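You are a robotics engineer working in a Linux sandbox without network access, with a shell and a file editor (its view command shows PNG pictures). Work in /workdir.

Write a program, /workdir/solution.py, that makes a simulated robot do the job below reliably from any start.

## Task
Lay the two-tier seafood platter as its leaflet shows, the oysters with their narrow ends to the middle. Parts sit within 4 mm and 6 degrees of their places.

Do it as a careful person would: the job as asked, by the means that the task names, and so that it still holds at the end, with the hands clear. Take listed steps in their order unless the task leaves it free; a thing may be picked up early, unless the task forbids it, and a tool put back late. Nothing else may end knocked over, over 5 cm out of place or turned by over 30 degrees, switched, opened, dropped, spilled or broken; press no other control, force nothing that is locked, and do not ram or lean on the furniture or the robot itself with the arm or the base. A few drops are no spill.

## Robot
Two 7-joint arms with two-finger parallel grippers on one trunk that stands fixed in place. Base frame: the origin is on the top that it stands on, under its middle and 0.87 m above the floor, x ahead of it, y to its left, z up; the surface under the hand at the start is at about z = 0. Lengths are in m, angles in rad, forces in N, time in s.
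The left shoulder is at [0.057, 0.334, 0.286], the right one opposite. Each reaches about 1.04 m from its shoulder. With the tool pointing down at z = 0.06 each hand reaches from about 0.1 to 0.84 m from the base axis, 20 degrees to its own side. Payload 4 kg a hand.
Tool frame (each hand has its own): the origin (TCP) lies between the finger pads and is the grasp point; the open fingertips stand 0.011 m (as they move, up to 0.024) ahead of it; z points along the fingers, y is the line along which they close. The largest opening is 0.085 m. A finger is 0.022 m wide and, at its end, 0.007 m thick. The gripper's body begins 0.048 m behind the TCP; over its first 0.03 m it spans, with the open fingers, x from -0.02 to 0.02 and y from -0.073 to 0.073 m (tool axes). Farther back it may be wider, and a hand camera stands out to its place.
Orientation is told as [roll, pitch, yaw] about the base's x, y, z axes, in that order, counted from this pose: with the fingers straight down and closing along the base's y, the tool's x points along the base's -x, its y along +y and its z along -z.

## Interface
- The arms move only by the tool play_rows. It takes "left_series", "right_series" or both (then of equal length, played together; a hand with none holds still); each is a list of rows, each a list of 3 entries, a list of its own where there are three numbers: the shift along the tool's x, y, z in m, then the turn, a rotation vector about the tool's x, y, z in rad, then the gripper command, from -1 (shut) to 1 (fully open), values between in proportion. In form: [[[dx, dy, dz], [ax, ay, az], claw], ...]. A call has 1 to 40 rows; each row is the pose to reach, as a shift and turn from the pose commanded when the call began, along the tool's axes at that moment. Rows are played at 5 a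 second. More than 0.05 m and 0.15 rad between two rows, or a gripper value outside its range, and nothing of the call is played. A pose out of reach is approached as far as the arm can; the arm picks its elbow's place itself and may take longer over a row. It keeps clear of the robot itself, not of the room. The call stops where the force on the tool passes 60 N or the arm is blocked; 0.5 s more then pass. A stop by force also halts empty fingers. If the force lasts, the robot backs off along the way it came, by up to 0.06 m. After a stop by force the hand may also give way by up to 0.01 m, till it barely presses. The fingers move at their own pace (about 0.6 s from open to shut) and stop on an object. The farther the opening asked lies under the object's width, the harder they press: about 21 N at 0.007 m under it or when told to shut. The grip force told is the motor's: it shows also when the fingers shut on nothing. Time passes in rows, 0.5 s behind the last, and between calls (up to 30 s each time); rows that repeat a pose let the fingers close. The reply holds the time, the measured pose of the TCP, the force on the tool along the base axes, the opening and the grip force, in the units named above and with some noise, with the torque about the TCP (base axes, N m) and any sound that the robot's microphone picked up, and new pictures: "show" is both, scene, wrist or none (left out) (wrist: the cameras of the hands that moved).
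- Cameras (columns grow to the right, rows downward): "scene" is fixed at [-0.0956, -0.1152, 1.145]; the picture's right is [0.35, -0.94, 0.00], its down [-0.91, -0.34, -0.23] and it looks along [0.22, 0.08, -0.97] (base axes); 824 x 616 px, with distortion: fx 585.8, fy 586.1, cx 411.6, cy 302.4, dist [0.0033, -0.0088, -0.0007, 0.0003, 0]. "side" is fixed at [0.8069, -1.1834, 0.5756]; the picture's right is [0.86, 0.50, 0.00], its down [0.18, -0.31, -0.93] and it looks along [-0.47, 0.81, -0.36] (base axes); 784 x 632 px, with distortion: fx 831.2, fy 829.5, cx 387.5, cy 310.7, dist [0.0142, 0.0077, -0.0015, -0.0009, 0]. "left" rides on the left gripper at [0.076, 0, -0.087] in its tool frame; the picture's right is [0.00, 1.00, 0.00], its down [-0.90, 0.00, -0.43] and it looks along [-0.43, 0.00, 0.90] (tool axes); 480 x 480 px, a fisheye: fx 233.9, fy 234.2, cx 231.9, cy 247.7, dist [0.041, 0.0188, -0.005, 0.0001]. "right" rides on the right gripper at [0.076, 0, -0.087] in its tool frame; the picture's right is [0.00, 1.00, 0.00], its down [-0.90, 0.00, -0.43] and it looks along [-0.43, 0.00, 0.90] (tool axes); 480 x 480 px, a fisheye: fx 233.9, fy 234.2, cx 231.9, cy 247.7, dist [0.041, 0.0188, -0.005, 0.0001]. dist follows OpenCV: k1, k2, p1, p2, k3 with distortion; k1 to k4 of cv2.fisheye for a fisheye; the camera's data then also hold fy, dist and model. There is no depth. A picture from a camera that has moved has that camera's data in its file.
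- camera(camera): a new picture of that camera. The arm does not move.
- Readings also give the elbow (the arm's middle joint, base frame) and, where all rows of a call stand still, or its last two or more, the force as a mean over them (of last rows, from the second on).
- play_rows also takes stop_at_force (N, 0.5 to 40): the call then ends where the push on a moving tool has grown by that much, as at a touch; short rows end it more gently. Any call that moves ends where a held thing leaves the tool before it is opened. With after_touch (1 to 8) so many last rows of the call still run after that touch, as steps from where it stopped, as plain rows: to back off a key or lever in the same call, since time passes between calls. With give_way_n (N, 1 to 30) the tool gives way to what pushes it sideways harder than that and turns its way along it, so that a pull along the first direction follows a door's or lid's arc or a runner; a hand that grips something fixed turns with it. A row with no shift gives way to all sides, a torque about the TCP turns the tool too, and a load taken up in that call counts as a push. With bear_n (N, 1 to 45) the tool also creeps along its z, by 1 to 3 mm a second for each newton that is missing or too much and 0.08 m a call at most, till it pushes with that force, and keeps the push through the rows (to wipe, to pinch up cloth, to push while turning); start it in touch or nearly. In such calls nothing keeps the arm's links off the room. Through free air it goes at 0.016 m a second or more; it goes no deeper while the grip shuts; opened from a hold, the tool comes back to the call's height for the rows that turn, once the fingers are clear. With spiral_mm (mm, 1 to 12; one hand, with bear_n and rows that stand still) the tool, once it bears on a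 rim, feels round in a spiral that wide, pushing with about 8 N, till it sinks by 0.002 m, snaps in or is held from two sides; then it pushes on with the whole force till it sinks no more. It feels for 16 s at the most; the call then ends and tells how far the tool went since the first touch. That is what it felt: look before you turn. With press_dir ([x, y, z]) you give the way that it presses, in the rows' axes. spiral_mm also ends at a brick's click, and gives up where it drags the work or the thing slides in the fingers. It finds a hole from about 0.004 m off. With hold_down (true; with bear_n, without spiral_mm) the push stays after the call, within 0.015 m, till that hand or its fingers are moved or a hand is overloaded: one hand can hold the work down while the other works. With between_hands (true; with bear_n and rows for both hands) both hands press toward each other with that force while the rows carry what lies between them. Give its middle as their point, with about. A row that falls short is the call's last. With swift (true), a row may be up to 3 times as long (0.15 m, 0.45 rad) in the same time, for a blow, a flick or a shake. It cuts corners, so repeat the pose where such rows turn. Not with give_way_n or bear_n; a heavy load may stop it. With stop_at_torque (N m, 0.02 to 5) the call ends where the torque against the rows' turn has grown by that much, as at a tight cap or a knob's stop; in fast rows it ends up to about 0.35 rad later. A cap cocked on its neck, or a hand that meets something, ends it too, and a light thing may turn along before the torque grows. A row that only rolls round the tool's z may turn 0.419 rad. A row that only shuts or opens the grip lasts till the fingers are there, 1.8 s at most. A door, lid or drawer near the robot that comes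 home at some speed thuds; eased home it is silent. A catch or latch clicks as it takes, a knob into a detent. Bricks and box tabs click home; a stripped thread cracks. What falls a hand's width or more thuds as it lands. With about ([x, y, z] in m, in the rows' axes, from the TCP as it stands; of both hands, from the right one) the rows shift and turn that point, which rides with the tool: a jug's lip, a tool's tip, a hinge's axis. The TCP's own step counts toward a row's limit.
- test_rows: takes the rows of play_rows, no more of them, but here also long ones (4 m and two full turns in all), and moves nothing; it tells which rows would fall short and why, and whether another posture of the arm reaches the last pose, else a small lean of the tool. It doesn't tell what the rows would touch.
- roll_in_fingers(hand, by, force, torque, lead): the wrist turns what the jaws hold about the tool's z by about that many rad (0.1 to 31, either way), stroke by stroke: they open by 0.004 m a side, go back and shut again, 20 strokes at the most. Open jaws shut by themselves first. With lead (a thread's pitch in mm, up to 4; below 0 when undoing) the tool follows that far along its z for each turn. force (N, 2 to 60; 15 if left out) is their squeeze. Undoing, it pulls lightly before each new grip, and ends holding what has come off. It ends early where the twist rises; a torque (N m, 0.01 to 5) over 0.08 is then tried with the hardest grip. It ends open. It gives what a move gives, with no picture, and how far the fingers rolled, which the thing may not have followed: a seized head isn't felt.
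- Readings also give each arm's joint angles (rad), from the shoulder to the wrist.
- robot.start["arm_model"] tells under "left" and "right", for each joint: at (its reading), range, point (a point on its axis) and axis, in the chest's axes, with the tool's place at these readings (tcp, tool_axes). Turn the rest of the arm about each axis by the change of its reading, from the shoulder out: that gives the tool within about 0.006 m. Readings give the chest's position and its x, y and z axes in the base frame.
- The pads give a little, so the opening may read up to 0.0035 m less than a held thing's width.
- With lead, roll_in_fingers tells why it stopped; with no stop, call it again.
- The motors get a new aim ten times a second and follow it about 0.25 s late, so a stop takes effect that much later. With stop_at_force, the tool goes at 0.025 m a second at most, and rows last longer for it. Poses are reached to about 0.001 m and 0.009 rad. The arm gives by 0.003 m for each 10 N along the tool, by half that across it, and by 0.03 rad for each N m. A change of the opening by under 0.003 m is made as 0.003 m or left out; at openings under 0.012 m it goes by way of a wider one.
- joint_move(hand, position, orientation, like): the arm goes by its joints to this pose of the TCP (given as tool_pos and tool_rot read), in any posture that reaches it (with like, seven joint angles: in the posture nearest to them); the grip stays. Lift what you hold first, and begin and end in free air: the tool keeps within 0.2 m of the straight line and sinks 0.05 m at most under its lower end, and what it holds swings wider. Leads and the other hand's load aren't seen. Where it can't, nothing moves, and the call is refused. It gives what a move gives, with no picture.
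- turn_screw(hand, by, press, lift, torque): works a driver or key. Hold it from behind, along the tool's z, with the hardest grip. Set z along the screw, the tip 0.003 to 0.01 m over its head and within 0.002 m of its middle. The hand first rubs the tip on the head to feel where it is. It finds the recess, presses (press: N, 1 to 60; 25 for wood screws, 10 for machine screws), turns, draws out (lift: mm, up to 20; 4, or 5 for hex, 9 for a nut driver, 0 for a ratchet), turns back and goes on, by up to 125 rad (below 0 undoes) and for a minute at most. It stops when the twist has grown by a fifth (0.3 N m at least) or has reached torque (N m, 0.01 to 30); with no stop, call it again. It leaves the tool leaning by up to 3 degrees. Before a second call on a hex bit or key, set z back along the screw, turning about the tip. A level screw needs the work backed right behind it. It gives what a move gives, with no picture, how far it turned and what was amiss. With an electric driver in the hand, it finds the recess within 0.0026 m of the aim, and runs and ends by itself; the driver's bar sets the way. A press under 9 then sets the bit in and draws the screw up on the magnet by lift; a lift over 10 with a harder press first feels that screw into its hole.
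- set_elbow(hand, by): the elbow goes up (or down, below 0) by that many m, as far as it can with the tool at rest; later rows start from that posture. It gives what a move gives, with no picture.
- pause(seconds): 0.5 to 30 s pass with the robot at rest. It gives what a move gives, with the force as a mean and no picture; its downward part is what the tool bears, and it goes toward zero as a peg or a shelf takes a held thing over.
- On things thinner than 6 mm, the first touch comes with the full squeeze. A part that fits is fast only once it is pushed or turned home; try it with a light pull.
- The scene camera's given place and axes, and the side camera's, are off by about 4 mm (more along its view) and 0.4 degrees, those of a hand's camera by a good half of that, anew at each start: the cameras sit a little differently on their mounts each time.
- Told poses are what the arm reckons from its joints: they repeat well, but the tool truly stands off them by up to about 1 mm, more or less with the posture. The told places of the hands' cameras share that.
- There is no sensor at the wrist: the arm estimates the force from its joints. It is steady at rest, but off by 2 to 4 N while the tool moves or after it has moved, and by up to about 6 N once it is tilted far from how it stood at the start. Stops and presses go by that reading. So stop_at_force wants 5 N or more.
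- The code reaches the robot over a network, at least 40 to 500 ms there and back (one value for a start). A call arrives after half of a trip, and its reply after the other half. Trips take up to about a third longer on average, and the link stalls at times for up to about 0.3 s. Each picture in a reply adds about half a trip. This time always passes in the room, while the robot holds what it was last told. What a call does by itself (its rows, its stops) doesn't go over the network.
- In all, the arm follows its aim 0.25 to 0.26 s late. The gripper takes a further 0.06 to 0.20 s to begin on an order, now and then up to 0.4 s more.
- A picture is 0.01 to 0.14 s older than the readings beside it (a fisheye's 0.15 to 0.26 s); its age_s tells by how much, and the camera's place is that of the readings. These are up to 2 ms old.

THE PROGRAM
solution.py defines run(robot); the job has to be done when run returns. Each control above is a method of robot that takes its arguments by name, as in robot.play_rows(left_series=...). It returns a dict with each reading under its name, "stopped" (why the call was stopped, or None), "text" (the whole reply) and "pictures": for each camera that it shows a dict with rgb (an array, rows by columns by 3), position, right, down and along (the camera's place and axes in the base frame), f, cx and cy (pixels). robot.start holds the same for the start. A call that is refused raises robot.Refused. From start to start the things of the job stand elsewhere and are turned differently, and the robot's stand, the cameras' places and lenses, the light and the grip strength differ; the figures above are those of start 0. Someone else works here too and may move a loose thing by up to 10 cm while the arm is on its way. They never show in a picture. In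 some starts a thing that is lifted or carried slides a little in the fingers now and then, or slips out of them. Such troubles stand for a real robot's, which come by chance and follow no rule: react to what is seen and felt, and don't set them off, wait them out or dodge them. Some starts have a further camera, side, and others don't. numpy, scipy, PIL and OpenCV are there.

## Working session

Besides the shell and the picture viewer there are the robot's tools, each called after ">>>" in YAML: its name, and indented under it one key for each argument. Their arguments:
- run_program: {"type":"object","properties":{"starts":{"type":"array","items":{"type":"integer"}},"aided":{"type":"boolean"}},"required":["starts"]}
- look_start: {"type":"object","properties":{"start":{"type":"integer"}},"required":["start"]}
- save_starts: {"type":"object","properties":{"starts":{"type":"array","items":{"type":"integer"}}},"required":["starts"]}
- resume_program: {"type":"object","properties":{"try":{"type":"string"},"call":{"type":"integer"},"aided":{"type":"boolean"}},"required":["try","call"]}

Start 0 reads:
t: 0.0
left_tool_pos: [0.4075, 0.213, 0.2887]
left_tool_rot: [-0.002, 0.0, 0.002]
left_wrist_force: [0.0, 0.0, 0.0]
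left_torque: [0.0, 0.0, 0.0]
left_opening: 0.0853
left_gripper_force: 0.1
left_joint angles: [-0.606, 0.449, -1.33, 1.71, 0.447, 1.339, 2.334]
left_elbow: [0.2001, 0.4389, 0.6679]
right_tool_pos: [0.4453, -0.114, 0.2713]
right_tool_rot: [0.0, 0.0, 0.002]
right_wrist_force: [0.0, 0.0, 0.0]
right_torque: [0.0, 0.0, 0.0]
right_opening: 0.0853
right_gripper_force: 0.0
right_joint angles: [0.122, 0.407, -0.565, 1.532, 0.225, 1.267, 2.426]
right_elbow: [0.223, -0.3161, 0.674]
chest position: [0.0, 0.0002, 0.2857]
chest axes: [[1.0, 0.0004, 0.0], [-0.0004, 1.0, 0.0], [0.0, 0.0, 1.0]]
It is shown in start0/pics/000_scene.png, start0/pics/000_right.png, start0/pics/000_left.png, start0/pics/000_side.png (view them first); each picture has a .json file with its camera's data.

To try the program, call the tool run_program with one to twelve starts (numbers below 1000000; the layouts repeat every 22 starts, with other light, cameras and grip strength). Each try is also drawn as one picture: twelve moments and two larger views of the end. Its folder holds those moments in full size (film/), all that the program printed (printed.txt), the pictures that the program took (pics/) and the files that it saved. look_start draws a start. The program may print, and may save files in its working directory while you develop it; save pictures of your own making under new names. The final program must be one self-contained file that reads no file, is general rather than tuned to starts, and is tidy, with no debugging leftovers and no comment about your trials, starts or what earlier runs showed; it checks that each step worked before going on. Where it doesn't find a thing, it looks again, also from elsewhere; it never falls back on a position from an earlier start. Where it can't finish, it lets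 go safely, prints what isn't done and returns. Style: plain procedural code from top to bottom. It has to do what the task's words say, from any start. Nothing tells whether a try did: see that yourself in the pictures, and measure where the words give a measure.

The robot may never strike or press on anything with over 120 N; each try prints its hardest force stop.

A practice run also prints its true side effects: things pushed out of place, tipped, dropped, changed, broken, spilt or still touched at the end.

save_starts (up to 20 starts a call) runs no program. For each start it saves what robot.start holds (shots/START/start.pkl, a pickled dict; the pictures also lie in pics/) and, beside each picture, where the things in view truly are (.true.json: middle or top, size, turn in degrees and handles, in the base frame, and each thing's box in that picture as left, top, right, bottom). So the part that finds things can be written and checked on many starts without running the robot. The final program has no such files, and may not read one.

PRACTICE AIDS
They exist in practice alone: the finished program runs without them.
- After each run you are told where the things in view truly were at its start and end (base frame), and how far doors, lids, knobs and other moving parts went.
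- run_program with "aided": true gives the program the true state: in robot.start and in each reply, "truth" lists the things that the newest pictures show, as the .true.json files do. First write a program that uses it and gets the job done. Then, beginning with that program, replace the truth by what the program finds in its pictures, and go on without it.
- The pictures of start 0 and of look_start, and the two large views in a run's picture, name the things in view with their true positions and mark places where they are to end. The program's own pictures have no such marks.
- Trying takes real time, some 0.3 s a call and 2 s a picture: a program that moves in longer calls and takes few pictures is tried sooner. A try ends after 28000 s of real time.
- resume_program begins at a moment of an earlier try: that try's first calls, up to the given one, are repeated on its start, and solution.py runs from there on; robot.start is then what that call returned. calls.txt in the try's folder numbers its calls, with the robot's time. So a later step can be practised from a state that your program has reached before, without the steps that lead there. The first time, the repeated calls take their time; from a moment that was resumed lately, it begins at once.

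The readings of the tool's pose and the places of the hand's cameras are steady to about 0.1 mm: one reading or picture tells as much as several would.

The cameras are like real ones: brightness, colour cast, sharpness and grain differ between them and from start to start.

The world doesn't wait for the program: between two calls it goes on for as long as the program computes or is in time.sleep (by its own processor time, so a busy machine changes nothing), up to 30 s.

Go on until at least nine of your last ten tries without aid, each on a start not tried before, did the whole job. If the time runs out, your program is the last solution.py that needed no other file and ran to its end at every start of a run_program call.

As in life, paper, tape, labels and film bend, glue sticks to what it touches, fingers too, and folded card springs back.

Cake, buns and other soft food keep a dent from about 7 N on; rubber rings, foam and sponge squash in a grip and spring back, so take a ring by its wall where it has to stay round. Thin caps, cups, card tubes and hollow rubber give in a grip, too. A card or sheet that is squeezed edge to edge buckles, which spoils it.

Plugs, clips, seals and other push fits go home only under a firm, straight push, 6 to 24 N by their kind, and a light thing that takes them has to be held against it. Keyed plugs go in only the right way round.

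```bash
cd /workdir; ls -laR . | head -50; cat start0/pics/*.json; nproc; free -g; python3 -c "import cv2, numpy, scipy; print(cv2.__version__, numpy.__version__, scipy.__version__)"
```

```text
.:
total 16
drwxr-xr-x  4 agent agent 4096 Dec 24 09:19 .
drwxr-xr-x 22 root  root  4096 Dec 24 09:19 ..
drwxr-xr-x  2 agent agent 4096 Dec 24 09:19 pics
drwxr-xr-x  3 agent agent 4096 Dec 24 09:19 start0

./pics:
total 8
drwxr-xr-x 2 agent agent 4096 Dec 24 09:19 .
drwxr-xr-x 4 agent agent 4096 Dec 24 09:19 ..

./start0:
total 12
drwxr-xr-x 3 agent agent 4096 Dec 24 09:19 .
drwxr-xr-x 4 agent agent 4096 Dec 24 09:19 ..
drwxr-xr-x 2 agent agent 4096 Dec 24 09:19 pics

./start0/pics:
total 2340
drwxr-xr-x 2 agent agent   4096 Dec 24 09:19 .
drwxr-xr-x 3 agent agent   4096 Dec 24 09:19 ..
-rw-r--r-- 1 agent agent    271 Jan  1  1970 000_left.json
-rw-r--r-- 1 agent agent 396553 Jan  1  1970 000_left.png
-rw-r--r-- 1 agent agent    271 Jan  1  1970 000_right.json
-rw-r--r-- 1 agent agent 400357 Jan  1  1970 000_right.png
-rw-r--r-- 1 agent agent    277 Jan  1  1970 000_scene.json
-rw-r--r-- 1 agent agent 790139 Jan  1  1970 000_scene.png
-rw-r--r-- 1 agent agent    276 Jan  1  1970 000_side.json
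-rw-r--r-- 1 agent agent 779983 Jan  1  1970 000_side.png
{"position": [0.3328, 0.2135, 0.3753], "right": [-0.0012, 1.0, -0.0013], "down": [0.9027, 0.0016, 0.4303], "along": [0.4303, -0.0006, -0.9027], "f": 233.9, "cx": 231.9, "cy": 247.7, "fy": 234.2, "dist": [0.041, 0.0188, -0.005, 0.0001], "model": "fisheye", "age_s": 0.184}{"position": [0.3683, -0.1141, 0.3581], "right": [-0.0019, 1.0, -0.0002], "down": [0.9029, 0.0018, 0.4298], "along": [0.4298, 0.0006, -0.9029], "f": 233.9, "cx": 231.9, "cy": 247.7, "fy": 234.2, "dist": [0.041, 0.0188, -0.005, 0.0001], "model": "fisheye", "age_s": 0.225}{"position": [-0.0956, -0.1152, 1.145], "right": [0.3467, -0.938, 0.0], "down": [-0.9122, -0.3372, -0.2326], "along": [0.2182, 0.0806, -0.9726], "f": 585.8, "cx": 411.6, "cy": 302.4, "fy": 586.1, "dist": [0.0033, -0.0088, -0.0007, 0.0003, 0], "model": "radial", "age_s": 0.037}{"position": [0.8069, -1.1834, 0.5756], "right": [0.8634, 0.5046, 0.0], "down": [0.182, -0.3114, -0.9327], "along": [-0.4706, 0.8053, -0.3606], "f": 831.2, "cx": 387.5, "cy": 310.7, "fy": 829.5, "dist": [0.0142, 0.0077, -0.0015, -0.0009, 0], "model": "radial", "age_s": 0.045}2
               total        used        free      shared  buff/cache   available
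Mem:               3           0           3           0           0           3
Swap:              0           0           0
4.12.0 2.3.5 1.16.1
```

View /workdir/start0/pics/000_scene.png

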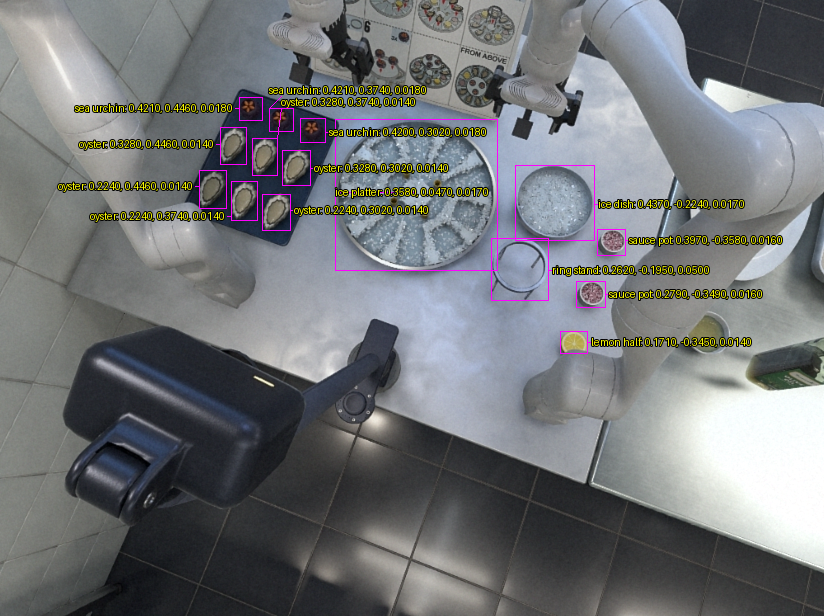

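View /workdir/start0/pics/000_right.png

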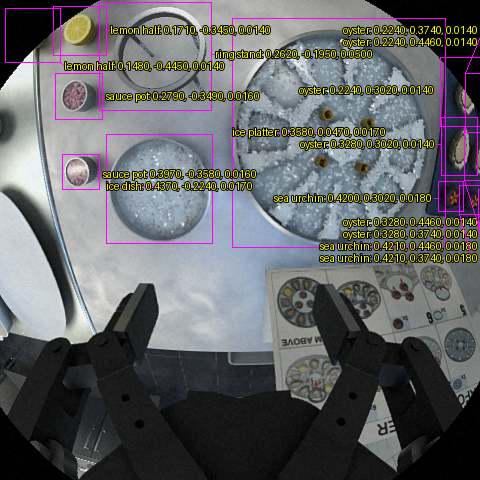

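View /workdir/start0/pics/000_left.png

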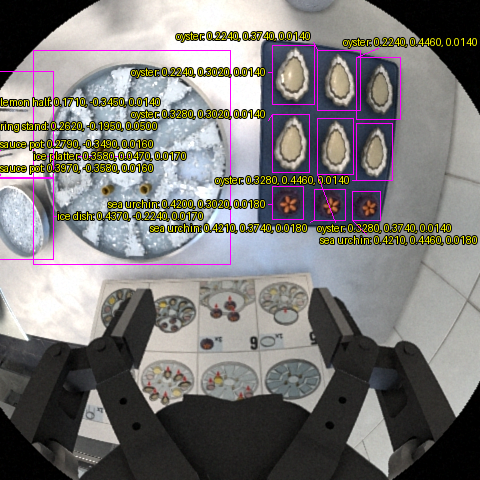

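View /workdir/start0/pics/000_side.png

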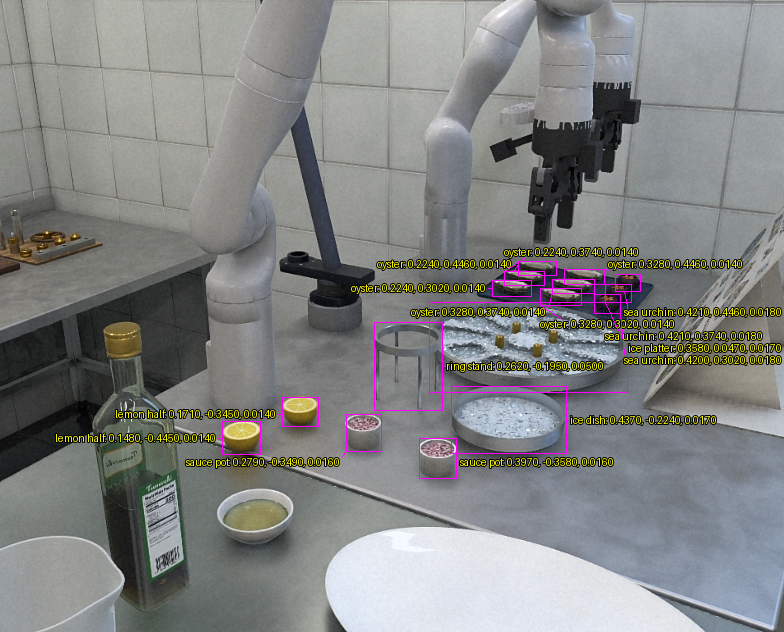

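>>> save_starts:
  starts: [0,1,2,3,4,5,6,7,8,9,10,11]

```text
shots/0: start.pkl, pics/000_scene.true.json, pics/000_right.true.json, pics/000_left.true.json, pics/000_side.true.json
shots/1: start.pkl, pics/000_scene.true.json, pics/000_right.true.json, pics/000_left.true.json, pics/000_side.true.json
shots/2: start.pkl, pics/000_scene.true.json, pics/000_right.true.json, pics/000_left.true.json, pics/000_side.true.json
shots/3: start.pkl, pics/000_scene.true.json, pics/000_right.true.json, pics/000_left.true.json, pics/000_side.true.json
shots/4: start.pkl, pics/000_scene.true.json, pics/000_right.true.json, pics/000_left.true.json, pics/000_side.true.json
shots/5: start.pkl, pics/000_scene.true.json, pics/000_right.true.json, pics/000_left.true.json, pics/000_side.true.json
shots/6: start.pkl, pics/000_scene.true.json, pics/000_right.true.json, pics/000_left.true.json, pics/000_side.true.json
shots/7: start.pkl, pics/000_scene.true.json, pics/000_right.true.json, pics/000_left.true.json, pics/000_side.true.json
shots/8: start.pkl, pics/000_scene.true.json, pics/000_right.true.json, pics/000_left.true.json, pics/000_side.true.json
shots/9: start.pkl, pics/000_scene.true.json, pics/000_right.true.json, pics/000_left.true.json, pics/000_side.true.json
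shots/10: start.pkl, pics/000_scene.true.json, pics/000_right.true.json, pics/000_left.true.json, pics/000_side.true.json
shots/11: start.pkl, pics/000_scene.true.json, pics/000_right.true.json, pics/000_left.true.json, pics/000_side.true.json
```

```bash
cd /workdir; ls -R shots/0; cat shots/0/pics/000_scene.true.json; echo; python3 -c "
import pickle
s=pickle.load(open('shots/0/start.pkl','rb'))
for k,v in s.items():
    if k=='pictures':
        for c,p in v.items(): print(c,{a:(b if a!='rgb' else b.shape) for a,b in p.items()})
    else: print(k,':',v)
"
```

```text
shots/0:
pics
start.pkl

shots/0/pics:
000_left.json
000_left.png
000_left.true.json
000_right.json
000_right.png
000_right.true.json
000_scene.json
000_scene.png
000_scene.true.json
000_side.json
000_side.png
000_side.true.json
{"time_s": 0.0, "things": [{"name": "ice platter", "centre": [0.358, 0.047, 0.017], "size": [0.322, 0.322, 0.034], "yaw": -92.0, "tilt": 0, "foot_top_z": [0.0, 0.034], "box": [335, 119, 497, 270]}, {"name": "ring stand", "centre": [0.262, -0.195, 0.05], "size": [0.102, 0.102, 0.1], "yaw": -85.0, "tilt": 0, "foot_top_z": [0.0, 0.1], "box": [491, 238, 548, 300]}, {"name": "ice dish", "centre": [0.437, -0.224, 0.017], "size": [0.156, 0.156, 0.034], "yaw": -92.0, "tilt": 0, "foot_top_z": [0.0, 0.034], "box": [515, 165, 594, 240]}, {"name": "sauce pot", "centre": [0.397, -0.358, 0.016], "size": [0.048, 0.048, 0.031], "yaw": 111.0, "tilt": 0, "foot_top_z": [0.0, 0.031], "box": [597, 229, 625, 255]}, {"name": "oyster", "centre": [0.224, 0.446, 0.014], "size": [0.079, 0.048, 0.02], "yaw": 0.0, "tilt": 0, "foot_top_z": [0.004, 0.024], "box": [199, 170, 226, 208]}, {"name": "oyster", "centre": [0.224, 0.374, 0.014], "size": [0.079, 0.048, 0.02], "yaw": 5.0, "tilt": 0, "foot_top_z": [0.004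, 0.024], "box": [231, 181, 257, 220]}, {"name": "oyster", "centre": [0.224, 0.302, 0.014], "size": [0.079, 0.048, 0.02], "yaw": -5.0, "tilt": 0, "foot_top_z": [0.004, 0.024], "box": [262, 194, 290, 230]}, {"name": "lemon half", "centre": [0.171, -0.345, 0.014], "size": [0.05, 0.05, 0.028], "yaw": 131.0, "tilt": 0, "foot_top_z": [0.0, 0.028], "box": [560, 331, 587, 353]}, {"name": "sauce pot", "centre": [0.279, -0.349, 0.016], "size": [0.048, 0.048, 0.031], "yaw": 179.0, "tilt": 0, "foot_top_z": [0.0, 0.031], "box": [576, 281, 605, 307]}, {"name": "oyster", "centre": [0.328, 0.446, 0.014], "size": [0.079, 0.048, 0.02], "yaw": 0.0, "tilt": 0, "foot_top_z": [0.004, 0.024], "box": [220, 127, 246, 164]}, {"name": "oyster", "centre": [0.328, 0.374, 0.014], "size": [0.079, 0.048, 0.02], "yaw": 5.0, "tilt": 0, "foot_top_z": [0.004, 0.024], "box": [252, 138, 277, 175]}, {"name": "oyster", "centre": [0.328, 0.302, 0.014], "size": [0.079, 0.048, 0.02], "yaw": -5.0, "tilt": 0, "foot_top_z": [0.004, 0.024], "box": [282, 150, 310, 185]}, {"name": "lemon half", "centre": [0.148, -0.445, 0.014], "size": [0.05, 0.05, 0.028], "yaw": 84.0, "tilt": 0, "foot_top_z": [0.0, 0.028]}, {"name": "sea urchin", "centre": [0.421, 0.446, 0.018], "size": [0.048, 0.048, 0.027], "yaw": -90.0, "tilt": 0, "foot_top_z": [0.004, 0.031], "box": [239, 97, 262, 120]}, {"name": "sea urchin", "centre": [0.421, 0.374, 0.018], "size": [0.048, 0.048, 0.027], "yaw": -90.0, "tilt": 0, "foot_top_z": [0.004, 0.031], "box": [269, 108, 293, 131]}, {"name": "sea urchin", "centre": [0.42, 0.302, 0.018], "size": [0.048, 0.048, 0.027], "yaw": -90.0, "tilt": 0, "foot_top_z": [0.004, 0.031], "box": [300, 118, 325, 142]}]}
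stopped : None
text : t: 0.0
left_tool_pos: [0.4075, 0.213, 0.2887]
left_tool_rot: [-0.002, 0.0, 0.002]
left_wrist_force: [0.0, 0.0, 0.0]
left_torque: [0.0, 0.0, 0.0]
left_opening: 0.0853
left_gripper_force: 0.1
left_joint angles: [-0.606, 0.449, -1.33, 1.71, 0.447, 1.339, 2.334]
left_elbow: [0.2001, 0.4389, 0.6679]
right_tool_pos: [0.4453, -0.114, 0.2713]
right_tool_rot: [0.0, 0.0, 0.002]
right_wrist_force: [0.0, 0.0, 0.0]
right_torque: [0.0, 0.0, 0.0]
right_opening: 0.0853
right_gripper_force: 0.0
right_joint angles: [0.122, 0.407, -0.565, 1.532, 0.225, 1.267, 2.426]
right_elbow: [0.223, -0.3161, 0.674]
chest position: [0.0, 0.0002, 0.2857]
chest axes: [[1.0, 0.0004, 0.0], [-0.0004, 1.0, 0.0], [0.0, 0.0, 1.0]]
t : 0.0
left_tool_pos : [0.4075, 0.213, 0.2887]
left_tool_rot : [-0.002, 0.0, 0.002]
left_wrist_force : [0.0, 0.0, 0.0]
left_torque : [0.0, 0.0, 0.0]
left_opening : 0.0853
left_gripper_force : 0.1
left_joint angles : [-0.606, 0.449, -1.33, 1.71, 0.447, 1.339, 2.334]
left_elbow : [0.2001, 0.4389, 0.6679]
right_tool_pos : [0.4453, -0.114, 0.2713]
right_tool_rot : [0.0, 0.0, 0.002]
right_wrist_force : [0.0, 0.0, 0.0]
right_torque : [0.0, 0.0, 0.0]
right_opening : 0.0853
right_gripper_force : 0.0
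right_joint angles : [0.122, 0.407, -0.565, 1.532, 0.225, 1.267, 2.426]
right_elbow : [0.223, -0.3161, 0.674]
chest position : [0.0, 0.0002, 0.2857]
chest axes : [[1.0, 0.0004, 0.0], [-0.0004, 1.0, 0.0], [0.0, 0.0, 1.0]]
scene {'position': array([-0.0956, -0.1152,  1.145 ]), 'right': array([ 0.3467, -0.938 ,  0.    ]), 'down': array([-0.9122, -0.3372, -0.2326]), 'along': array([ 0.2182,  0.0806, -0.9726]), 'f': 585.8, 'cx': 411.6, 'cy': 302.4, 'fy': 586.1, 'dist': array([ 0.0033, -0.0088, -0.0007,  0.0003,  0.    ]), 'model': 'radial', 'age_s': 0.037, 'rgb': (616, 824, 3)}
right {'position': array([ 0.3683, -0.1141,  0.3581]), 'right': array([-1.9e-03,  1.0e+00, -2.0e-04]), 'down': array([0.9029, 0.0018, 0.4298]), 'along': array([ 4.298e-01,  6.000e-04, -9.029e-01]), 'f': 233.9, 'cx': 231.9, 'cy': 247.7, 'fy': 234.2, 'dist': array([ 0.041 ,  0.0188, -0.005 ,  0.0001]), 'model': 'fisheye', 'age_s': 0.225, 'rgb': (480, 480, 3)}
left {'position': array([0.3328, 0.2135, 0.3753]), 'right': array([-0.0012,  1.    , -0.0013]), 'down': array([0.9027, 0.0016, 0.4303]), 'along': array([ 4.303e-01, -6.000e-04, -9.027e-01]), 'f': 233.9, 'cx': 231.9, 'cy': 247.7, 'fy': 234.2, 'dist': array([ 0.041 ,  0.0188, -0.005 ,  0.0001]), 'model': 'fisheye', 'age_s': 0.184, 'rgb': (480, 480, 3)}
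side {'position': array([ 0.8069, -1.1834,  0.5756]), 'right': array([0.8634, 0.5046, 0.    ]), 'down': array([ 0.182 , -0.3114, -0.9327]), 'along': array([-0.4706,  0.8053, -0.3606]), 'f': 831.2, 'cx': 387.5, 'cy': 310.7, 'fy': 829.5, 'dist': array([ 0.0142,  0.0077, -0.0015, -0.0009,  0.    ]), 'model': 'radial', 'age_s': 0.045, 'rgb': (632, 784, 3)}
arm_model : {'left': {'at': [-0.60511, 0.44942, -1.32924, 1.7106, 0.4475, 1.33919, 2.33316], 'range': [[-3.05433, 3.05433], [-2.19911, 2.19911], [-3.05433, 3.05433], [0.03491, 2.53073], [-3.05433, 3.05433], [-2.04204, 2.04204], [-3.05433, 3.05433]], 'point': [[0.06, 0.33, -0.1283], [0.0569, 0.3344, 0.0], [0.1285, 0.3916, 0.1895], [0.1999, 0.4392, 0.3817], [0.3364, 0.2881, 0.3368], [0.4075, 0.2134, 0.3126], [0.4075, 0.2131, 0.1451]], 'axis': [[0.0, 0.0, -1.0], [-0.5688, 0.8225, 0.0], [0.3573, 0.2471, 0.9007], [0.5832, 0.6943, -0.4218], [0.6726, -0.7038, -0.2285], [0.7229, 0.691, -0.0005], [0.0004, -0.0012, -1.0]], 'slides': [False, False, False, False, False, False, False], 'tcp': [0.4075, 0.2129, 0.0031], 'tool_axes': [[-1.0, -0.0005, -0.0004], [-0.0005, 1.0, -0.0012], [0.0004, -0.0012, -1.0]]}, 'right': {'at': [0.12182, 0.40736, -0.56514, 1.53222, 0.22427, 1.26728, 2.42531], 'range': [[-3.05433, 3.05433], [-2.19911, 2.19911], [-3.05433, 3.05433], [0.03491, 2.53073], [-3.05433, 3.05433], [-2.04204, 2.04204], [-3.05433, 3.05433]], 'point': [[0.06, -0.33, -0.1283], [0.0607, -0.3353, 0.0], [0.1442, -0.3315, 0.1932], [0.2231, -0.3164, 0.3877], [0.3693, -0.1808, 0.3267], [0.4454, -0.1142, 0.2951], [0.4453, -0.1141, 0.1276]], 'axis': [[0.0, 0.0, 1.0], [-0.1215, 0.9926, 0.0], [-0.3933, -0.0482, -0.9181], [-0.5906, 0.7785, 0.2122], [-0.7192, -0.6271, 0.299], [-0.6572, 0.7537, -0.0001], [0.0, 0.0001, 1.0]], 'slides': [False, False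, False, False, False, False, False], 'tcp': [0.4453, -0.1141, -0.0144], 'tool_axes': [[-1.0, -0.0008, 0.0], [-0.0008, 1.0, -0.0001], [0.0, -0.0001, -1.0]]}}
```

>>> save_starts:
  starts: [12,13,14,15,16,17,18,19,20,21]

```text
shots/12: start.pkl, pics/000_scene.true.json, pics/000_right.true.json, pics/000_left.true.json, pics/000_side.true.json
shots/13: start.pkl, pics/000_scene.true.json, pics/000_right.true.json, pics/000_left.true.json, pics/000_side.true.json
shots/14: start.pkl, pics/000_scene.true.json, pics/000_right.true.json, pics/000_left.true.json, pics/000_side.true.json
shots/15: start.pkl, pics/000_scene.true.json, pics/000_right.true.json, pics/000_left.true.json, pics/000_side.true.json
shots/16: start.pkl, pics/000_scene.true.json, pics/000_right.true.json, pics/000_left.true.json, pics/000_side.true.json
shots/17: start.pkl, pics/000_scene.true.json, pics/000_right.true.json, pics/000_left.true.json, pics/000_side.true.json
shots/18: start.pkl, pics/000_scene.true.json, pics/000_right.true.json, pics/000_left.true.json, pics/000_side.true.json
shots/19: start.pkl, pics/000_scene.true.json, pics/000_right.true.json, pics/000_left.true.json, pics/000_side.true.json
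shots/20: start.pkl, pics/000_scene.true.json, pics/000_right.true.json, pics/000_left.true.json, pics/000_side.true.json
shots/21: start.pkl, pics/000_scene.true.json, pics/000_right.true.json, pics/000_left.true.json, pics/000_side.true.json
```

```bash
cd /workdir; mkdir -p tmp; cat > tmp/mont.py <<'E'
import cv2, numpy as np, pickle
for g in range(0,22,6):
    ims=[]
    for i in range(g,min(g+6,22)):
        s=pickle.load(open(f'shots/{i}/start.pkl','rb'))
        im=s['pictures']['scene']['rgb'][:,:,::-1].copy()
        im=cv2.resize(im,(660,494)); cv2.putText(im,str(i),(10,480),0,1,(0,255,255),2)
        ims.append(im)
    while len(ims)<6: ims.append(ims[0]*0)
    cv2.imwrite(f'tmp/m{g}.png',np.vstack([np.hstack(ims[:3]),np.hstack(ims[3:])]))
E
python3 tmp/mont.py; python3 - <<'E'
import json,pickle,glob
for i in range(22):
    T={}
    s=pickle.load(open(f'/workdir/shots/{i}/start.pkl','rb'))
    for f in glob.glob(f'/workdir/shots/{i}/pics/*.true.json'):
        for t in json.load(open(f))['things']:
            T[(t['name'],tuple(t['centre']))]=t
    print('==',i,list(s['pictures']),s['pictures']['scene']['position'],s['pictures']['scene']['rgb'].shape,s['pictures']['scene']['f'],s['pictures']['left']['rgb'].shape,s['pictures']['left']['f'],s['pictures']['left']['model'],s['chest position'], s['left_tool_pos'],s['right_tool_pos'])
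    import collections
    by=collections.defaultdict(list)
    for (n,c),t in sorted(T.items()): by[n].append(t)
    for n,ts in by.items():
        print('  ',n,ts[0]['size'],' '.join(f"({t['centre'][0]},{t['centre'][1]},{t['yaw']:.0f})" for t in ts), ts[0]['foot_top_z'])
E
```

```text
== 0 ['scene', 'right', 'left', 'side'] [-0.0956 -0.1152  1.145 ] (616, 824, 3) 585.8 (480, 480, 3) 233.9 fisheye [0.0, 0.0002, 0.2857] [0.4075, 0.213, 0.2887] [0.4453, -0.114, 0.2713]
   ice dish [0.156, 0.156, 0.034] (0.437,-0.224,-92) [0.0, 0.034]
   ice platter [0.322, 0.322, 0.034] (0.358,0.047,-92) [0.0, 0.034]
   lemon half [0.05, 0.05, 0.028] (0.148,-0.445,84) (0.171,-0.345,131) [0.0, 0.028]
   oyster [0.079, 0.048, 0.02] (0.224,0.302,-5) (0.224,0.374,5) (0.224,0.446,0) (0.328,0.302,-5) (0.328,0.374,5) (0.328,0.446,0) [0.004, 0.024]
   ring stand [0.102, 0.102, 0.1] (0.262,-0.195,-85) [0.0, 0.1]
   sauce pot [0.048, 0.048, 0.031] (0.279,-0.349,179) (0.397,-0.358,111) [0.0, 0.031]
   sea urchin [0.048, 0.048, 0.027] (0.42,0.302,-90) (0.421,0.374,-90) (0.421,0.446,-90) [0.004, 0.031]
== 1 ['scene', 'right', 'left', 'side'] [-0.0999 -0.1168  1.174 ] (616, 824, 3) 579.9 (480, 480, 3) 233.9 fisheye [-0.0, -0.0001, 0.2856] [0.5094, 0.3656, 0.3102] [0.4566, -0.0518, 0.2643]
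   ice dish [0.156, 0.156, 0.034] (0.529,-0.307,-83) [0.0, 0.034]
   ice platter [0.322, 0.322, 0.034] (0.378,0.067,-90) [0.0, 0.034]
   lemon half [0.05, 0.05, 0.028] (0.102,-0.213,-50) (0.284,-0.294,-58) [0.0, 0.028]
   oyster [0.079, 0.048, 0.02] (0.334,0.468,1) (0.336,0.396,6) (0.338,0.324,-4) (0.438,0.47,1) (0.44,0.399,6) (0.442,0.326,-4) [0.004, 0.024]
   ring stand [0.102, 0.102, 0.1] (0.13,-0.089,-152) [0.0, 0.1]
   sauce pot [0.048, 0.048, 0.031] (0.293,-0.186,36) (0.494,-0.172,96) [0.0, 0.031]
   sea urchin [0.048, 0.048, 0.027] (0.531,0.473,-89) (0.533,0.401,-89) (0.534,0.329,-89) [0.004, 0.031]
== 2 ['scene', 'right', 'left', 'side'] [0.1078 0.0705 1.1456] (616, 824, 3) 666.5 (480, 480, 3) 233.9 fisheye [0.0, -0.0, 0.2859] [0.4895, 0.236, 0.2412] [0.4351, -0.1495, 0.3484]
   ice dish [0.156, 0.156, 0.034] (0.457,-0.31,-94) [0.0, 0.034]
   ice platter [0.322, 0.322, 0.034] (0.383,-0.049,-90) [0.0, 0.034]
   lemon half [0.05, 0.05, 0.028] (0.165,-0.544,84) (0.384,-0.45,24) [0.0, 0.028]
   oyster [0.079, 0.048, 0.02] (0.201,0.258,-23) (0.222,0.326,-13) (0.244,0.395,-18) (0.3,0.226,-23) (0.322,0.295,-13) (0.343,0.364,-18) [0.004, 0.024]
   ring stand [0.102, 0.102, 0.1] (0.273,-0.347,-87) [0.0, 0.1]
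   sauce pot [0.048, 0.048, 0.031] (0.161,-0.327,5) (0.227,-0.462,5) [0.0, 0.031]
   sea urchin [0.048, 0.048, 0.027] (0.388,0.199,-108) (0.41,0.267,-108) (0.431,0.336,-108) [0.004, 0.031]
== 3 ['scene', 'right', 'left', 'side'] [-0.0309 -0.3635  1.4508] (616, 824, 3) 715.4 (480, 480, 3) 233.9 fisheye [-0.0, 0.0001, 0.2859] [0.3753, -0.025, 0.2792] [0.4606, -0.537, 0.3032]
   ice dish [0.156, 0.156, 0.034] (0.467,-0.441,-96) [0.0, 0.034]
   ice platter [0.322, 0.322, 0.034] (0.323,-0.158,-89) [0.0, 0.034]
   lemon half [0.05, 0.05, 0.028] (0.106,-0.442,-19) (0.4,-0.584,-123) [0.0, 0.028]
   oyster [0.079, 0.048, 0.02] (0.233,0.224,2) (0.235,0.152,7) (0.237,0.08,-3) (0.336,0.227,2) (0.339,0.155,7) (0.341,0.083,-3) [0.004, 0.024]
   ring stand [0.102, 0.102, 0.1] (0.275,-0.4,-90) [0.0, 0.1]
   sauce pot [0.048, 0.048, 0.031] (0.178,-0.581,80) (0.283,-0.55,111) [0.0, 0.031]
   sea urchin [0.048, 0.048, 0.027] (0.429,0.23,-88) (0.431,0.158,-88) (0.433,0.086,-88) [0.004, 0.031]
== 4 ['scene', 'right', 'left', 'side'] [ 0.0056 -0.1179  1.124 ] (616, 824, 3) 512.2 (480, 480, 3) 233.9 fisheye [0.0003, -0.0001, 0.2857] [0.4079, 0.2116, 0.3372] [0.4543, -0.0692, 0.2892]
   ice dish [0.156, 0.156, 0.034] (0.434,-0.254,79) [0.0, 0.034]
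   ice platter [0.322, 0.322, 0.034] (0.391,0.052,-88) [0.0, 0.034]
   lemon half [0.05, 0.05, 0.028] (0.235,-0.302,82) (0.236,-0.374,-96) [0.0, 0.028]
   oyster [0.079, 0.048, 0.02] (0.31,0.285,-7) (0.312,0.357,3) (0.314,0.429,-2) (0.414,0.282,-7) (0.416,0.354,3) (0.418,0.426,-2) [0.004, 0.024]
   ring stand [0.102, 0.102, 0.1] (0.153,-0.198,-100) [0.0, 0.1]
   sauce pot [0.048, 0.048, 0.031] (0.155,-0.314,-128) (0.339,-0.407,55) [0.0, 0.031]
   sea urchin [0.048, 0.048, 0.027] (0.506,0.28,-92) (0.508,0.352,-92) (0.511,0.424,-92) [0.004, 0.031]
== 5 ['scene', 'right', 'left', 'side'] [ 0.4697 -0.0272  1.1367] (616, 824, 3) 743.6 (480, 480, 3) 233.9 fisheye [-0.0, -0.0001, 0.2859] [0.5132, 0.3601, 0.2705] [0.3688, -0.0731, 0.3247]
   ice dish [0.156, 0.156, 0.034] (0.492,-0.259,-91) [0.0, 0.034]
   ice platter [0.322, 0.322, 0.034] (0.336,0.058,-92) [0.0, 0.034]
   lemon half [0.05, 0.05, 0.028] (0.03,-0.225,89) (0.182,-0.318,-35) [0.0, 0.028]
   oyster [0.079, 0.048, 0.02] (0.228,0.337,-17) (0.243,0.408,-7) (0.257,0.478,-12) (0.33,0.316,-17) (0.344,0.386,-7) (0.359,0.457,-12) [0.004, 0.024]
   ring stand [0.102, 0.102, 0.1] (0.092,-0.106,4) [0.0, 0.1]
   sauce pot [0.048, 0.048, 0.031] (0.279,-0.243,-155) (0.412,-0.387,-139) [0.0, 0.031]
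   sea urchin [0.048, 0.048, 0.027] (0.42,0.297,-102) (0.435,0.367,-102) (0.45,0.438,-102) [0.004, 0.031]
== 6 ['scene', 'right', 'left', 'side'] [0.0515 0.1111 1.1926] (616, 824, 3) 661.7 (480, 480, 3) 233.9 fisheye [0.0, 0.0001, 0.2859] [0.3853, 0.2506, 0.3206] [0.37, -0.0703, 0.3407]
   ice dish [0.156, 0.156, 0.034] (0.462,-0.238,-90) [0.0, 0.034]
   ice platter [0.322, 0.322, 0.034] (0.368,0.044,-89) [0.0, 0.034]
   lemon half [0.05, 0.05, 0.028] (0.12,0.009,-124) (0.183,-0.376,-6) [0.0, 0.028]
   oyster [0.079, 0.048, 0.02] (0.26,0.288,-9) (0.265,0.36,1) (0.27,0.431,-4) (0.364,0.281,-9) (0.369,0.352,1) (0.374,0.424,-4) [0.004, 0.024]
   ring stand [0.102, 0.102, 0.1] (0.267,-0.246,-100) [0.0, 0.1]
   sauce pot [0.048, 0.048, 0.031] (0.116,-0.151,80) (0.512,-0.393,-47) [0.0, 0.031]
   sea urchin [0.048, 0.048, 0.027] (0.456,0.274,-94) (0.461,0.346,-94) (0.466,0.418,-94) [0.004, 0.031]
== 7 ['scene', 'right', 'left', 'side'] [0.1273 0.0033 1.138 ] (616, 824, 3) 667.4 (480, 480, 3) 233.9 fisheye [0.0001, -0.0001, 0.2858] [0.5, 0.437, 0.2825] [0.5349, -0.096, 0.2408]
   ice dish [0.156, 0.156, 0.034] (0.476,-0.263,-91) [0.0, 0.034]
   ice platter [0.322, 0.322, 0.034] (0.39,0.039,-89) [0.0, 0.034]
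   lemon half [0.05, 0.05, 0.028] (0.16,-0.065,-76) (0.337,-0.171,16) [0.0, 0.028]
   oyster [0.079, 0.048, 0.02] (0.197,0.446,10) (0.209,0.375,15) (0.222,0.304,5) (0.3,0.463,10) (0.312,0.392,15) (0.324,0.321,5) [0.004, 0.024]
   ring stand [0.102, 0.102, 0.1] (0.164,-0.239,-85) [0.0, 0.1]
   sauce pot [0.048, 0.048, 0.031] (0.265,-0.368,9) (0.47,-0.399,92) [0.0, 0.031]
   sea urchin [0.048, 0.048, 0.027] (0.391,0.479,-80) (0.403,0.408,-80) (0.415,0.337,-80) [0.004, 0.031]
== 8 ['scene', 'right', 'left', 'side'] [-0.0995  0.0135  1.126 ] (616, 824, 3) 738.5 (480, 480, 3) 233.9 fisheye [-0.0001, -0.0001, 0.2857] [0.4136, 0.2013, 0.3425] [0.4505, -0.0916, 0.2563]
   ice dish [0.156, 0.156, 0.034] (0.443,-0.252,-109) [0.0, 0.034]
   ice platter [0.322, 0.322, 0.034] (0.337,0.054,-93) [0.0, 0.034]
   lemon half [0.05, 0.05, 0.028] (0.177,-0.365,-150) (0.339,-0.443,-35) [0.0, 0.028]
   oyster [0.079, 0.048, 0.02] (0.297,0.432,1) (0.298,0.36,6) (0.3,0.288,-4) (0.401,0.434,1) (0.402,0.362,6) (0.404,0.29,-4) [0.004, 0.024]
   ring stand [0.102, 0.102, 0.1] (0.275,-0.2,-90) [0.0, 0.1]
   sauce pot [0.048, 0.048, 0.031] (0.061,-0.167,-129) (0.559,-0.398,-79) [0.0, 0.031]
   sea urchin [0.048, 0.048, 0.027] (0.493,0.436,-89) (0.495,0.364,-89) (0.497,0.293,-89) [0.004, 0.031]
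== 9 ['scene', 'right', 'left', 'side'] [0.0286 0.0597 1.0695] (616, 824, 3) 655.5 (480, 480, 3) 233.9 fisheye [0.0001, 0.0001, 0.2858] [0.4509, 0.0897, 0.3098] [0.4533, -0.4355, 0.2949]
   ice dish [0.156, 0.156, 0.034] (0.435,-0.43,-90) [0.0, 0.034]
   ice platter [0.322, 0.322, 0.034] (0.377,-0.143,-89) [0.0, 0.034]
   lemon half [0.05, 0.05, 0.028] (0.363,-0.602,178) (0.438,-0.558,152) [0.0, 0.028]
   oyster [0.079, 0.048, 0.02] (0.218,0.125,-12) (0.227,0.197,-2) (0.235,0.268,-7) (0.322,0.113,-12) (0.33,0.185,-2) (0.338,0.256,-7) [0.004, 0.024]
   ring stand [0.102, 0.102, 0.1] (0.171,-0.461,-148) [0.0, 0.1]
   sauce pot [0.048, 0.048, 0.031] (0.291,-0.368,69) (0.293,-0.508,12) [0.0, 0.031]
   sea urchin [0.048, 0.048, 0.027] (0.414,0.103,-97) (0.422,0.174,-97) (0.43,0.246,-97) [0.004, 0.031]
== 10 ['scene', 'right', 'left', 'side'] [0.1329 0.0548 1.209 ] (616, 824, 3) 778.8 (480, 480, 3) 233.9 fisheye [0.0001, -0.0001, 0.2859] [0.4554, 0.296, 0.2944] [0.3751, -0.035, 0.3042]
   ice dish [0.156, 0.156, 0.034] (0.524,-0.314,68) [0.0, 0.034]
   ice platter [0.322, 0.322, 0.034] (0.37,0.05,-90) [0.0, 0.034]
   lemon half [0.05, 0.05, 0.028] (0.23,-0.31,-65) (0.332,-0.176,-72) [0.0, 0.028]
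   oyster [0.079, 0.048, 0.02] (0.243,0.441,13) (0.26,0.371,18) (0.276,0.3,8) (0.344,0.465,13) (0.361,0.395,18) (0.378,0.325,8) [0.004, 0.024]
   ring stand [0.102, 0.102, 0.1] (0.107,-0.208,-169) [0.0, 0.1]
   sauce pot [0.048, 0.048, 0.031] (0.311,-0.275,59) (0.463,-0.156,-16) [0.0, 0.031]
   sea urchin [0.048, 0.048, 0.027] (0.434,0.486,-77) (0.451,0.416,-77) (0.468,0.346,-77) [0.004, 0.031]
== 11 ['scene', 'right', 'left', 'side'] [ 0.1827 -0.028   1.1494] (616, 824, 3) 671.3 (480, 480, 3) 233.9 fisheye [-0.0001, 0.0, 0.2858] [0.4174, 0.1917, 0.3097] [0.4364, -0.144, 0.2765]
   ice dish [0.156, 0.156, 0.034] (0.59,-0.286,19) [0.0, 0.034]
   ice platter [0.322, 0.322, 0.034] (0.354,0.017,-90) [0.0, 0.034]
   lemon half [0.05, 0.05, 0.028] (0.157,-0.393,-71) (0.465,-0.455,-178) [0.0, 0.028]
   oyster [0.079, 0.048, 0.02] (0.261,0.416,2) (0.263,0.344,7) (0.265,0.272,-3) (0.365,0.419,2) (0.367,0.347,7) (0.369,0.275,-3) [0.004, 0.024]
   ring stand [0.102, 0.102, 0.1] (0.378,-0.211,-90) [0.0, 0.1]
   sauce pot [0.048, 0.048, 0.031] (0.251,-0.247,-171) (0.281,-0.447,-136) [0.0, 0.031]
   sea urchin [0.048, 0.048, 0.027] (0.457,0.422,-88) (0.459,0.35,-88) (0.462,0.278,-88) [0.004, 0.031]
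== 12 ['scene', 'right', 'left', 'side'] [ 0.0925 -0.2016  1.1731] (616, 824, 3) 490.0 (480, 480, 3) 233.9 fisheye [-0.0001, -0.0, 0.2857] [0.5389, 0.0691, 0.3122] [0.437, -0.4284, 0.2915]
   ice dish [0.156, 0.156, 0.034] (0.496,-0.457,-69) [0.0, 0.034]
   ice platter [0.322, 0.322, 0.034] (0.374,-0.154,-95) [0.0, 0.034]
   lemon half [0.05, 0.05, 0.028] (0.166,-0.432,-80) (0.225,-0.506,-93) [0.0, 0.028]
   oyster [0.079, 0.048, 0.02] (0.248,0.271,0) (0.249,0.127,-5) (0.249,0.199,5) (0.352,0.272,0) (0.353,0.128,-5) (0.353,0.2,5) [0.004, 0.024]
   ring stand [0.102, 0.102, 0.1] (0.268,-0.4,-94) [0.0, 0.1]
   sauce pot [0.048, 0.048, 0.031] (0.14,-0.583,-100) (0.304,-0.606,91) [0.0, 0.031]
   sea urchin [0.048, 0.048, 0.027] (0.445,0.201,-90) (0.445,0.273,-90) (0.446,0.129,-90) [0.004, 0.031]
== 13 ['scene', 'right', 'left', 'side'] [0.1067 0.0514 1.1625] (616, 824, 3) 632.5 (480, 480, 3) 233.9 fisheye [0.0001, 0.0001, 0.2858] [0.4229, 0.3418, 0.2951] [0.5366, -0.0885, 0.2881]
   ice dish [0.156, 0.156, 0.034] (0.529,-0.235,-87) [0.0, 0.034]
   ice platter [0.322, 0.322, 0.034] (0.386,0.057,-91) [0.0, 0.034]
   lemon half [0.05, 0.05, 0.028] (0.145,-0.236,155) (0.172,-0.342,-87) [0.0, 0.028]
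   oyster [0.079, 0.048, 0.02] (0.223,0.473,1) (0.224,0.401,6) (0.225,0.329,-4) (0.327,0.475,1) (0.328,0.403,6) (0.329,0.331,-4) [0.004, 0.024]
   ring stand [0.102, 0.102, 0.1] (0.308,-0.192,-116) [0.0, 0.1]
   sauce pot [0.048, 0.048, 0.031] (0.093,-0.085,-23) (0.346,-0.362,42) [0.0, 0.031]
   sea urchin [0.048, 0.048, 0.027] (0.419,0.476,-89) (0.421,0.404,-89) (0.422,0.332,-89) [0.004, 0.031]
== 14 ['scene', 'right', 'left', 'side'] [ 0.5454 -0.1247  1.1608] (616, 824, 3) 652.8 (480, 480, 3) 233.9 fisheye [0.0, -0.0, 0.2857] [0.5041, 0.4972, 0.2915] [0.3757, -0.0235, 0.3027]
   ice dish [0.156, 0.156, 0.034] (0.5,-0.268,154) [0.0, 0.034]
   ice platter [0.322, 0.322, 0.034] (0.361,0.1,-89) [0.0, 0.034]
   lemon half [0.05, 0.05, 0.028] (0.156,-0.313,-78) (0.328,-0.151,-161) [0.0, 0.028]
   oyster [0.079, 0.048, 0.02] (0.201,0.491,1) (0.202,0.419,6) (0.203,0.346,-4) (0.305,0.492,1) (0.306,0.42,6) (0.307,0.348,-4) [0.004, 0.024]
   ring stand [0.102, 0.102, 0.1] (0.142,-0.143,-7) [0.0, 0.1]
   sauce pot [0.048, 0.048, 0.031] (0.312,-0.291,-65) (0.527,-0.109,107) [0.0, 0.031]
   sea urchin [0.048, 0.048, 0.027] (0.397,0.494,-89) (0.398,0.422,-89) (0.4,0.35,-89) [0.004, 0.031]
== 15 ['scene', 'right', 'left', 'side'] [0.0304 0.3069 1.0993] (616, 824, 3) 655.5 (480, 480, 3) 233.9 fisheye [-0.0001, -0.0, 0.2859] [0.4708, 0.2714, 0.2851] [0.3639, -0.0959, 0.3433]
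   ice dish [0.156, 0.156, 0.034] (0.466,-0.332,-78) [0.0, 0.034]
   ice platter [0.322, 0.322, 0.034] (0.333,-0.049,-90) [0.0, 0.034]
   lemon half [0.05, 0.05, 0.028] (0.044,-0.157,112) (0.244,-0.417,15) [0.0, 0.028]
   oyster [0.079, 0.048, 0.02] (0.254,0.246,-9) (0.259,0.317,1) (0.264,0.389,-4) (0.358,0.239,-9) (0.363,0.311,1) (0.368,0.382,-4) [0.004, 0.024]
   ring stand [0.102, 0.102, 0.1] (0.298,-0.294,-97) [0.0, 0.1]
   sauce pot [0.048, 0.048, 0.031] (0.134,-0.488,49) (0.376,-0.505,-92) [0.0, 0.031]
   sea urchin [0.048, 0.048, 0.027] (0.451,0.233,-94) (0.455,0.304,-94) (0.46,0.376,-94) [0.004, 0.031]
== 16 ['scene', 'right', 'left', 'side'] [-0.0965  0.0036  0.8048] (616, 824, 3) 383.6 (480, 480, 3) 233.9 fisheye [0.0001, 0.0001, 0.286] [0.463, 0.4946, 0.3169] [0.3762, 0.0002, 0.2695]
   ice dish [0.156, 0.156, 0.034] (0.368,-0.237,112) [0.0, 0.034]
   ice platter [0.322, 0.322, 0.034] (0.38,0.059,-93) [0.0, 0.034]
   lemon half [0.05, 0.05, 0.028] (0.197,-0.317,-4) (0.289,-0.392,92) [0.0, 0.028]
   oyster [0.079, 0.048, 0.02] (0.228,0.339,-5) (0.229,0.411,5) (0.229,0.483,0) (0.332,0.338,-5) (0.333,0.411,5) (0.333,0.483,0) [0.004, 0.024]
   ring stand [0.102, 0.102, 0.1] (0.156,-0.211,175) [0.0, 0.1]
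   sauce pot [0.048, 0.048, 0.031] (0.112,-0.106,-121) (0.486,-0.394,-178) [0.0, 0.031]
   sea urchin [0.048, 0.048, 0.027] (0.425,0.338,-90) (0.425,0.41,-90) (0.425,0.482,-90) [0.004, 0.031]
== 17 ['scene', 'right', 'left', 'side'] [-0.0903  0.03    1.0857] (616, 824, 3) 609.0 (480, 480, 3) 233.9 fisheye [0.0001, 0.0, 0.2858] [0.4388, 0.1373, 0.3318] [0.4296, -0.1654, 0.2666]
   ice dish [0.156, 0.156, 0.034] (0.49,-0.321,-79) [0.0, 0.034]
   ice platter [0.322, 0.322, 0.034] (0.36,-0.031,-90) [0.0, 0.034]
   lemon half [0.05, 0.05, 0.028] (0.223,-0.483,-17) (0.321,-0.366,175) [0.0, 0.028]
   oyster [0.079, 0.048, 0.02] (0.195,0.355,6) (0.203,0.283,11) (0.21,0.212,1) (0.299,0.365,6) (0.306,0.294,11) (0.313,0.222,1) [0.004, 0.024]
   ring stand [0.102, 0.102, 0.1] (0.197,-0.278,-68) [0.0, 0.1]
   sauce pot [0.048, 0.048, 0.031] (0.307,-0.48,-59) (0.322,-0.279,105) [0.0, 0.031]
   sea urchin [0.048, 0.048, 0.027] (0.391,0.374,-84) (0.398,0.303,-84) (0.405,0.231,-84) [0.004, 0.031]
== 18 ['scene', 'right', 'left', 'side'] [-0.0424  0.1086  1.0904] (616, 824, 3) 615.0 (480, 480, 3) 233.9 fisheye [0.0, 0.0001, 0.2858] [0.3626, 0.2828, 0.3299] [0.4457, -0.1135, 0.2612]
   ice dish [0.156, 0.156, 0.034] (0.541,-0.215,177) [0.0, 0.034]
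   ice platter [0.322, 0.322, 0.034] (0.355,0.062,-89) [0.0, 0.034]
   lemon half [0.05, 0.05, 0.028] (0.12,-0.099,-104) (0.169,-0.312,-127) [0.0, 0.028]
   oyster [0.079, 0.048, 0.02] (0.258,0.434,2) (0.26,0.362,7) (0.262,0.29,-3) (0.362,0.437,2) (0.364,0.365,7) (0.366,0.293,-3) [0.004, 0.024]
   ring stand [0.102, 0.102, 0.1] (0.366,-0.224,-96) [0.0, 0.1]
   sauce pot [0.048, 0.048, 0.031] (0.27,-0.435,-7) (0.333,-0.345,169) [0.0, 0.031]
   sea urchin [0.048, 0.048, 0.027] (0.455,0.439,-88) (0.457,0.367,-88) (0.459,0.295,-88) [0.004, 0.031]
== 19 ['scene', 'right', 'left', 'side'] [-0.1073  0.0963  1.1011] (616, 824, 3) 633.1 (480, 480, 3) 233.9 fisheye [0.0001, 0.0, 0.2859] [0.408, 0.2124, 0.311] [0.4863, -0.2417, 0.3265]
   ice dish [0.156, 0.156, 0.034] (0.418,-0.333,-107) [0.0, 0.034]
   ice platter [0.322, 0.322, 0.034] (0.379,-0.042,-89) [0.0, 0.034]
   lemon half [0.05, 0.05, 0.028] (0.192,-0.418,-39) (0.267,-0.303,-2) [0.0, 0.028]
   oyster [0.079, 0.048, 0.02] (0.309,0.38,1) (0.31,0.308,6) (0.311,0.236,-4) (0.413,0.381,1) (0.414,0.309,6) (0.415,0.237,-4) [0.004, 0.024]
   ring stand [0.102, 0.102, 0.1] (0.084,-0.19,138) [0.0, 0.1]
   sauce pot [0.048, 0.048, 0.031] (0.179,-0.312,-67) (0.474,-0.484,-43) [0.0, 0.031]
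   sea urchin [0.048, 0.048, 0.027] (0.506,0.383,-89) (0.507,0.311,-89) (0.508,0.239,-89) [0.004, 0.031]
== 20 ['scene', 'right', 'left', 'side'] [ 1.053  -0.2636  1.1573] (616, 824, 3) 835.9 (480, 480, 3) 233.9 fisheye [-0.0002, -0.0002, 0.2857] [0.5098, 0.3472, 0.2414] [0.4519, -0.0847, 0.2551]
   ice dish [0.156, 0.156, 0.034] (0.455,-0.208,-84) [0.0, 0.034]
   ice platter [0.322, 0.322, 0.034] (0.366,0.061,-90) [0.0, 0.034]
   lemon half [0.05, 0.05, 0.028] (0.313,-0.328,-12) (0.391,-0.349,12) [0.0, 0.028]
   oyster [0.079, 0.048, 0.02] (0.29,0.432,3) (0.294,0.36,8) (0.298,0.288,-2) (0.394,0.438,3) (0.398,0.366,8) (0.402,0.294,-2) [0.004, 0.024]
   ring stand [0.102, 0.102, 0.1] (0.282,-0.171,-88) [0.0, 0.1]
   sauce pot [0.048, 0.048, 0.031] (0.168,-0.209,-78) (0.238,-0.273,1) [0.0, 0.031]
   sea urchin [0.048, 0.048, 0.027] (0.486,0.443,-87) (0.49,0.371,-87) (0.494,0.3,-87) [0.004, 0.031]
== 21 ['scene', 'right', 'left', 'side'] [-2.0000e-03  4.0000e-04  1.1174e+00] (616, 824, 3) 638.5 (480, 480, 3) 233.9 fisheye [-0.0, -0.0001, 0.2859] [0.43, 0.1624, 0.3085] [0.4273, -0.1705, 0.327]
   ice dish [0.156, 0.156, 0.034] (0.377,-0.311,-9) [0.0, 0.034]
   ice platter [0.322, 0.322, 0.034] (0.37,-0.037,-89) [0.0, 0.034]
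   lemon half [0.05, 0.05, 0.028] (0.135,-0.445,-97) (0.304,-0.478,-166) [0.0, 0.028]
   oyster [0.079, 0.048, 0.02] (0.199,0.229,-9) (0.204,0.301,1) (0.208,0.372,-4) (0.303,0.222,-9) (0.308,0.294,1) (0.312,0.366,-4) [0.004, 0.024]
   ring stand [0.102, 0.102, 0.1] (0.437,-0.474,-90) [0.0, 0.1]
   sauce pot [0.048, 0.048, 0.031] (0.212,-0.363,97) (0.521,-0.361,72) [0.0, 0.031]
   sea urchin [0.048, 0.048, 0.027] (0.396,0.217,-94) (0.4,0.288,-94) (0.404,0.36,-94) [0.004, 0.031]
```

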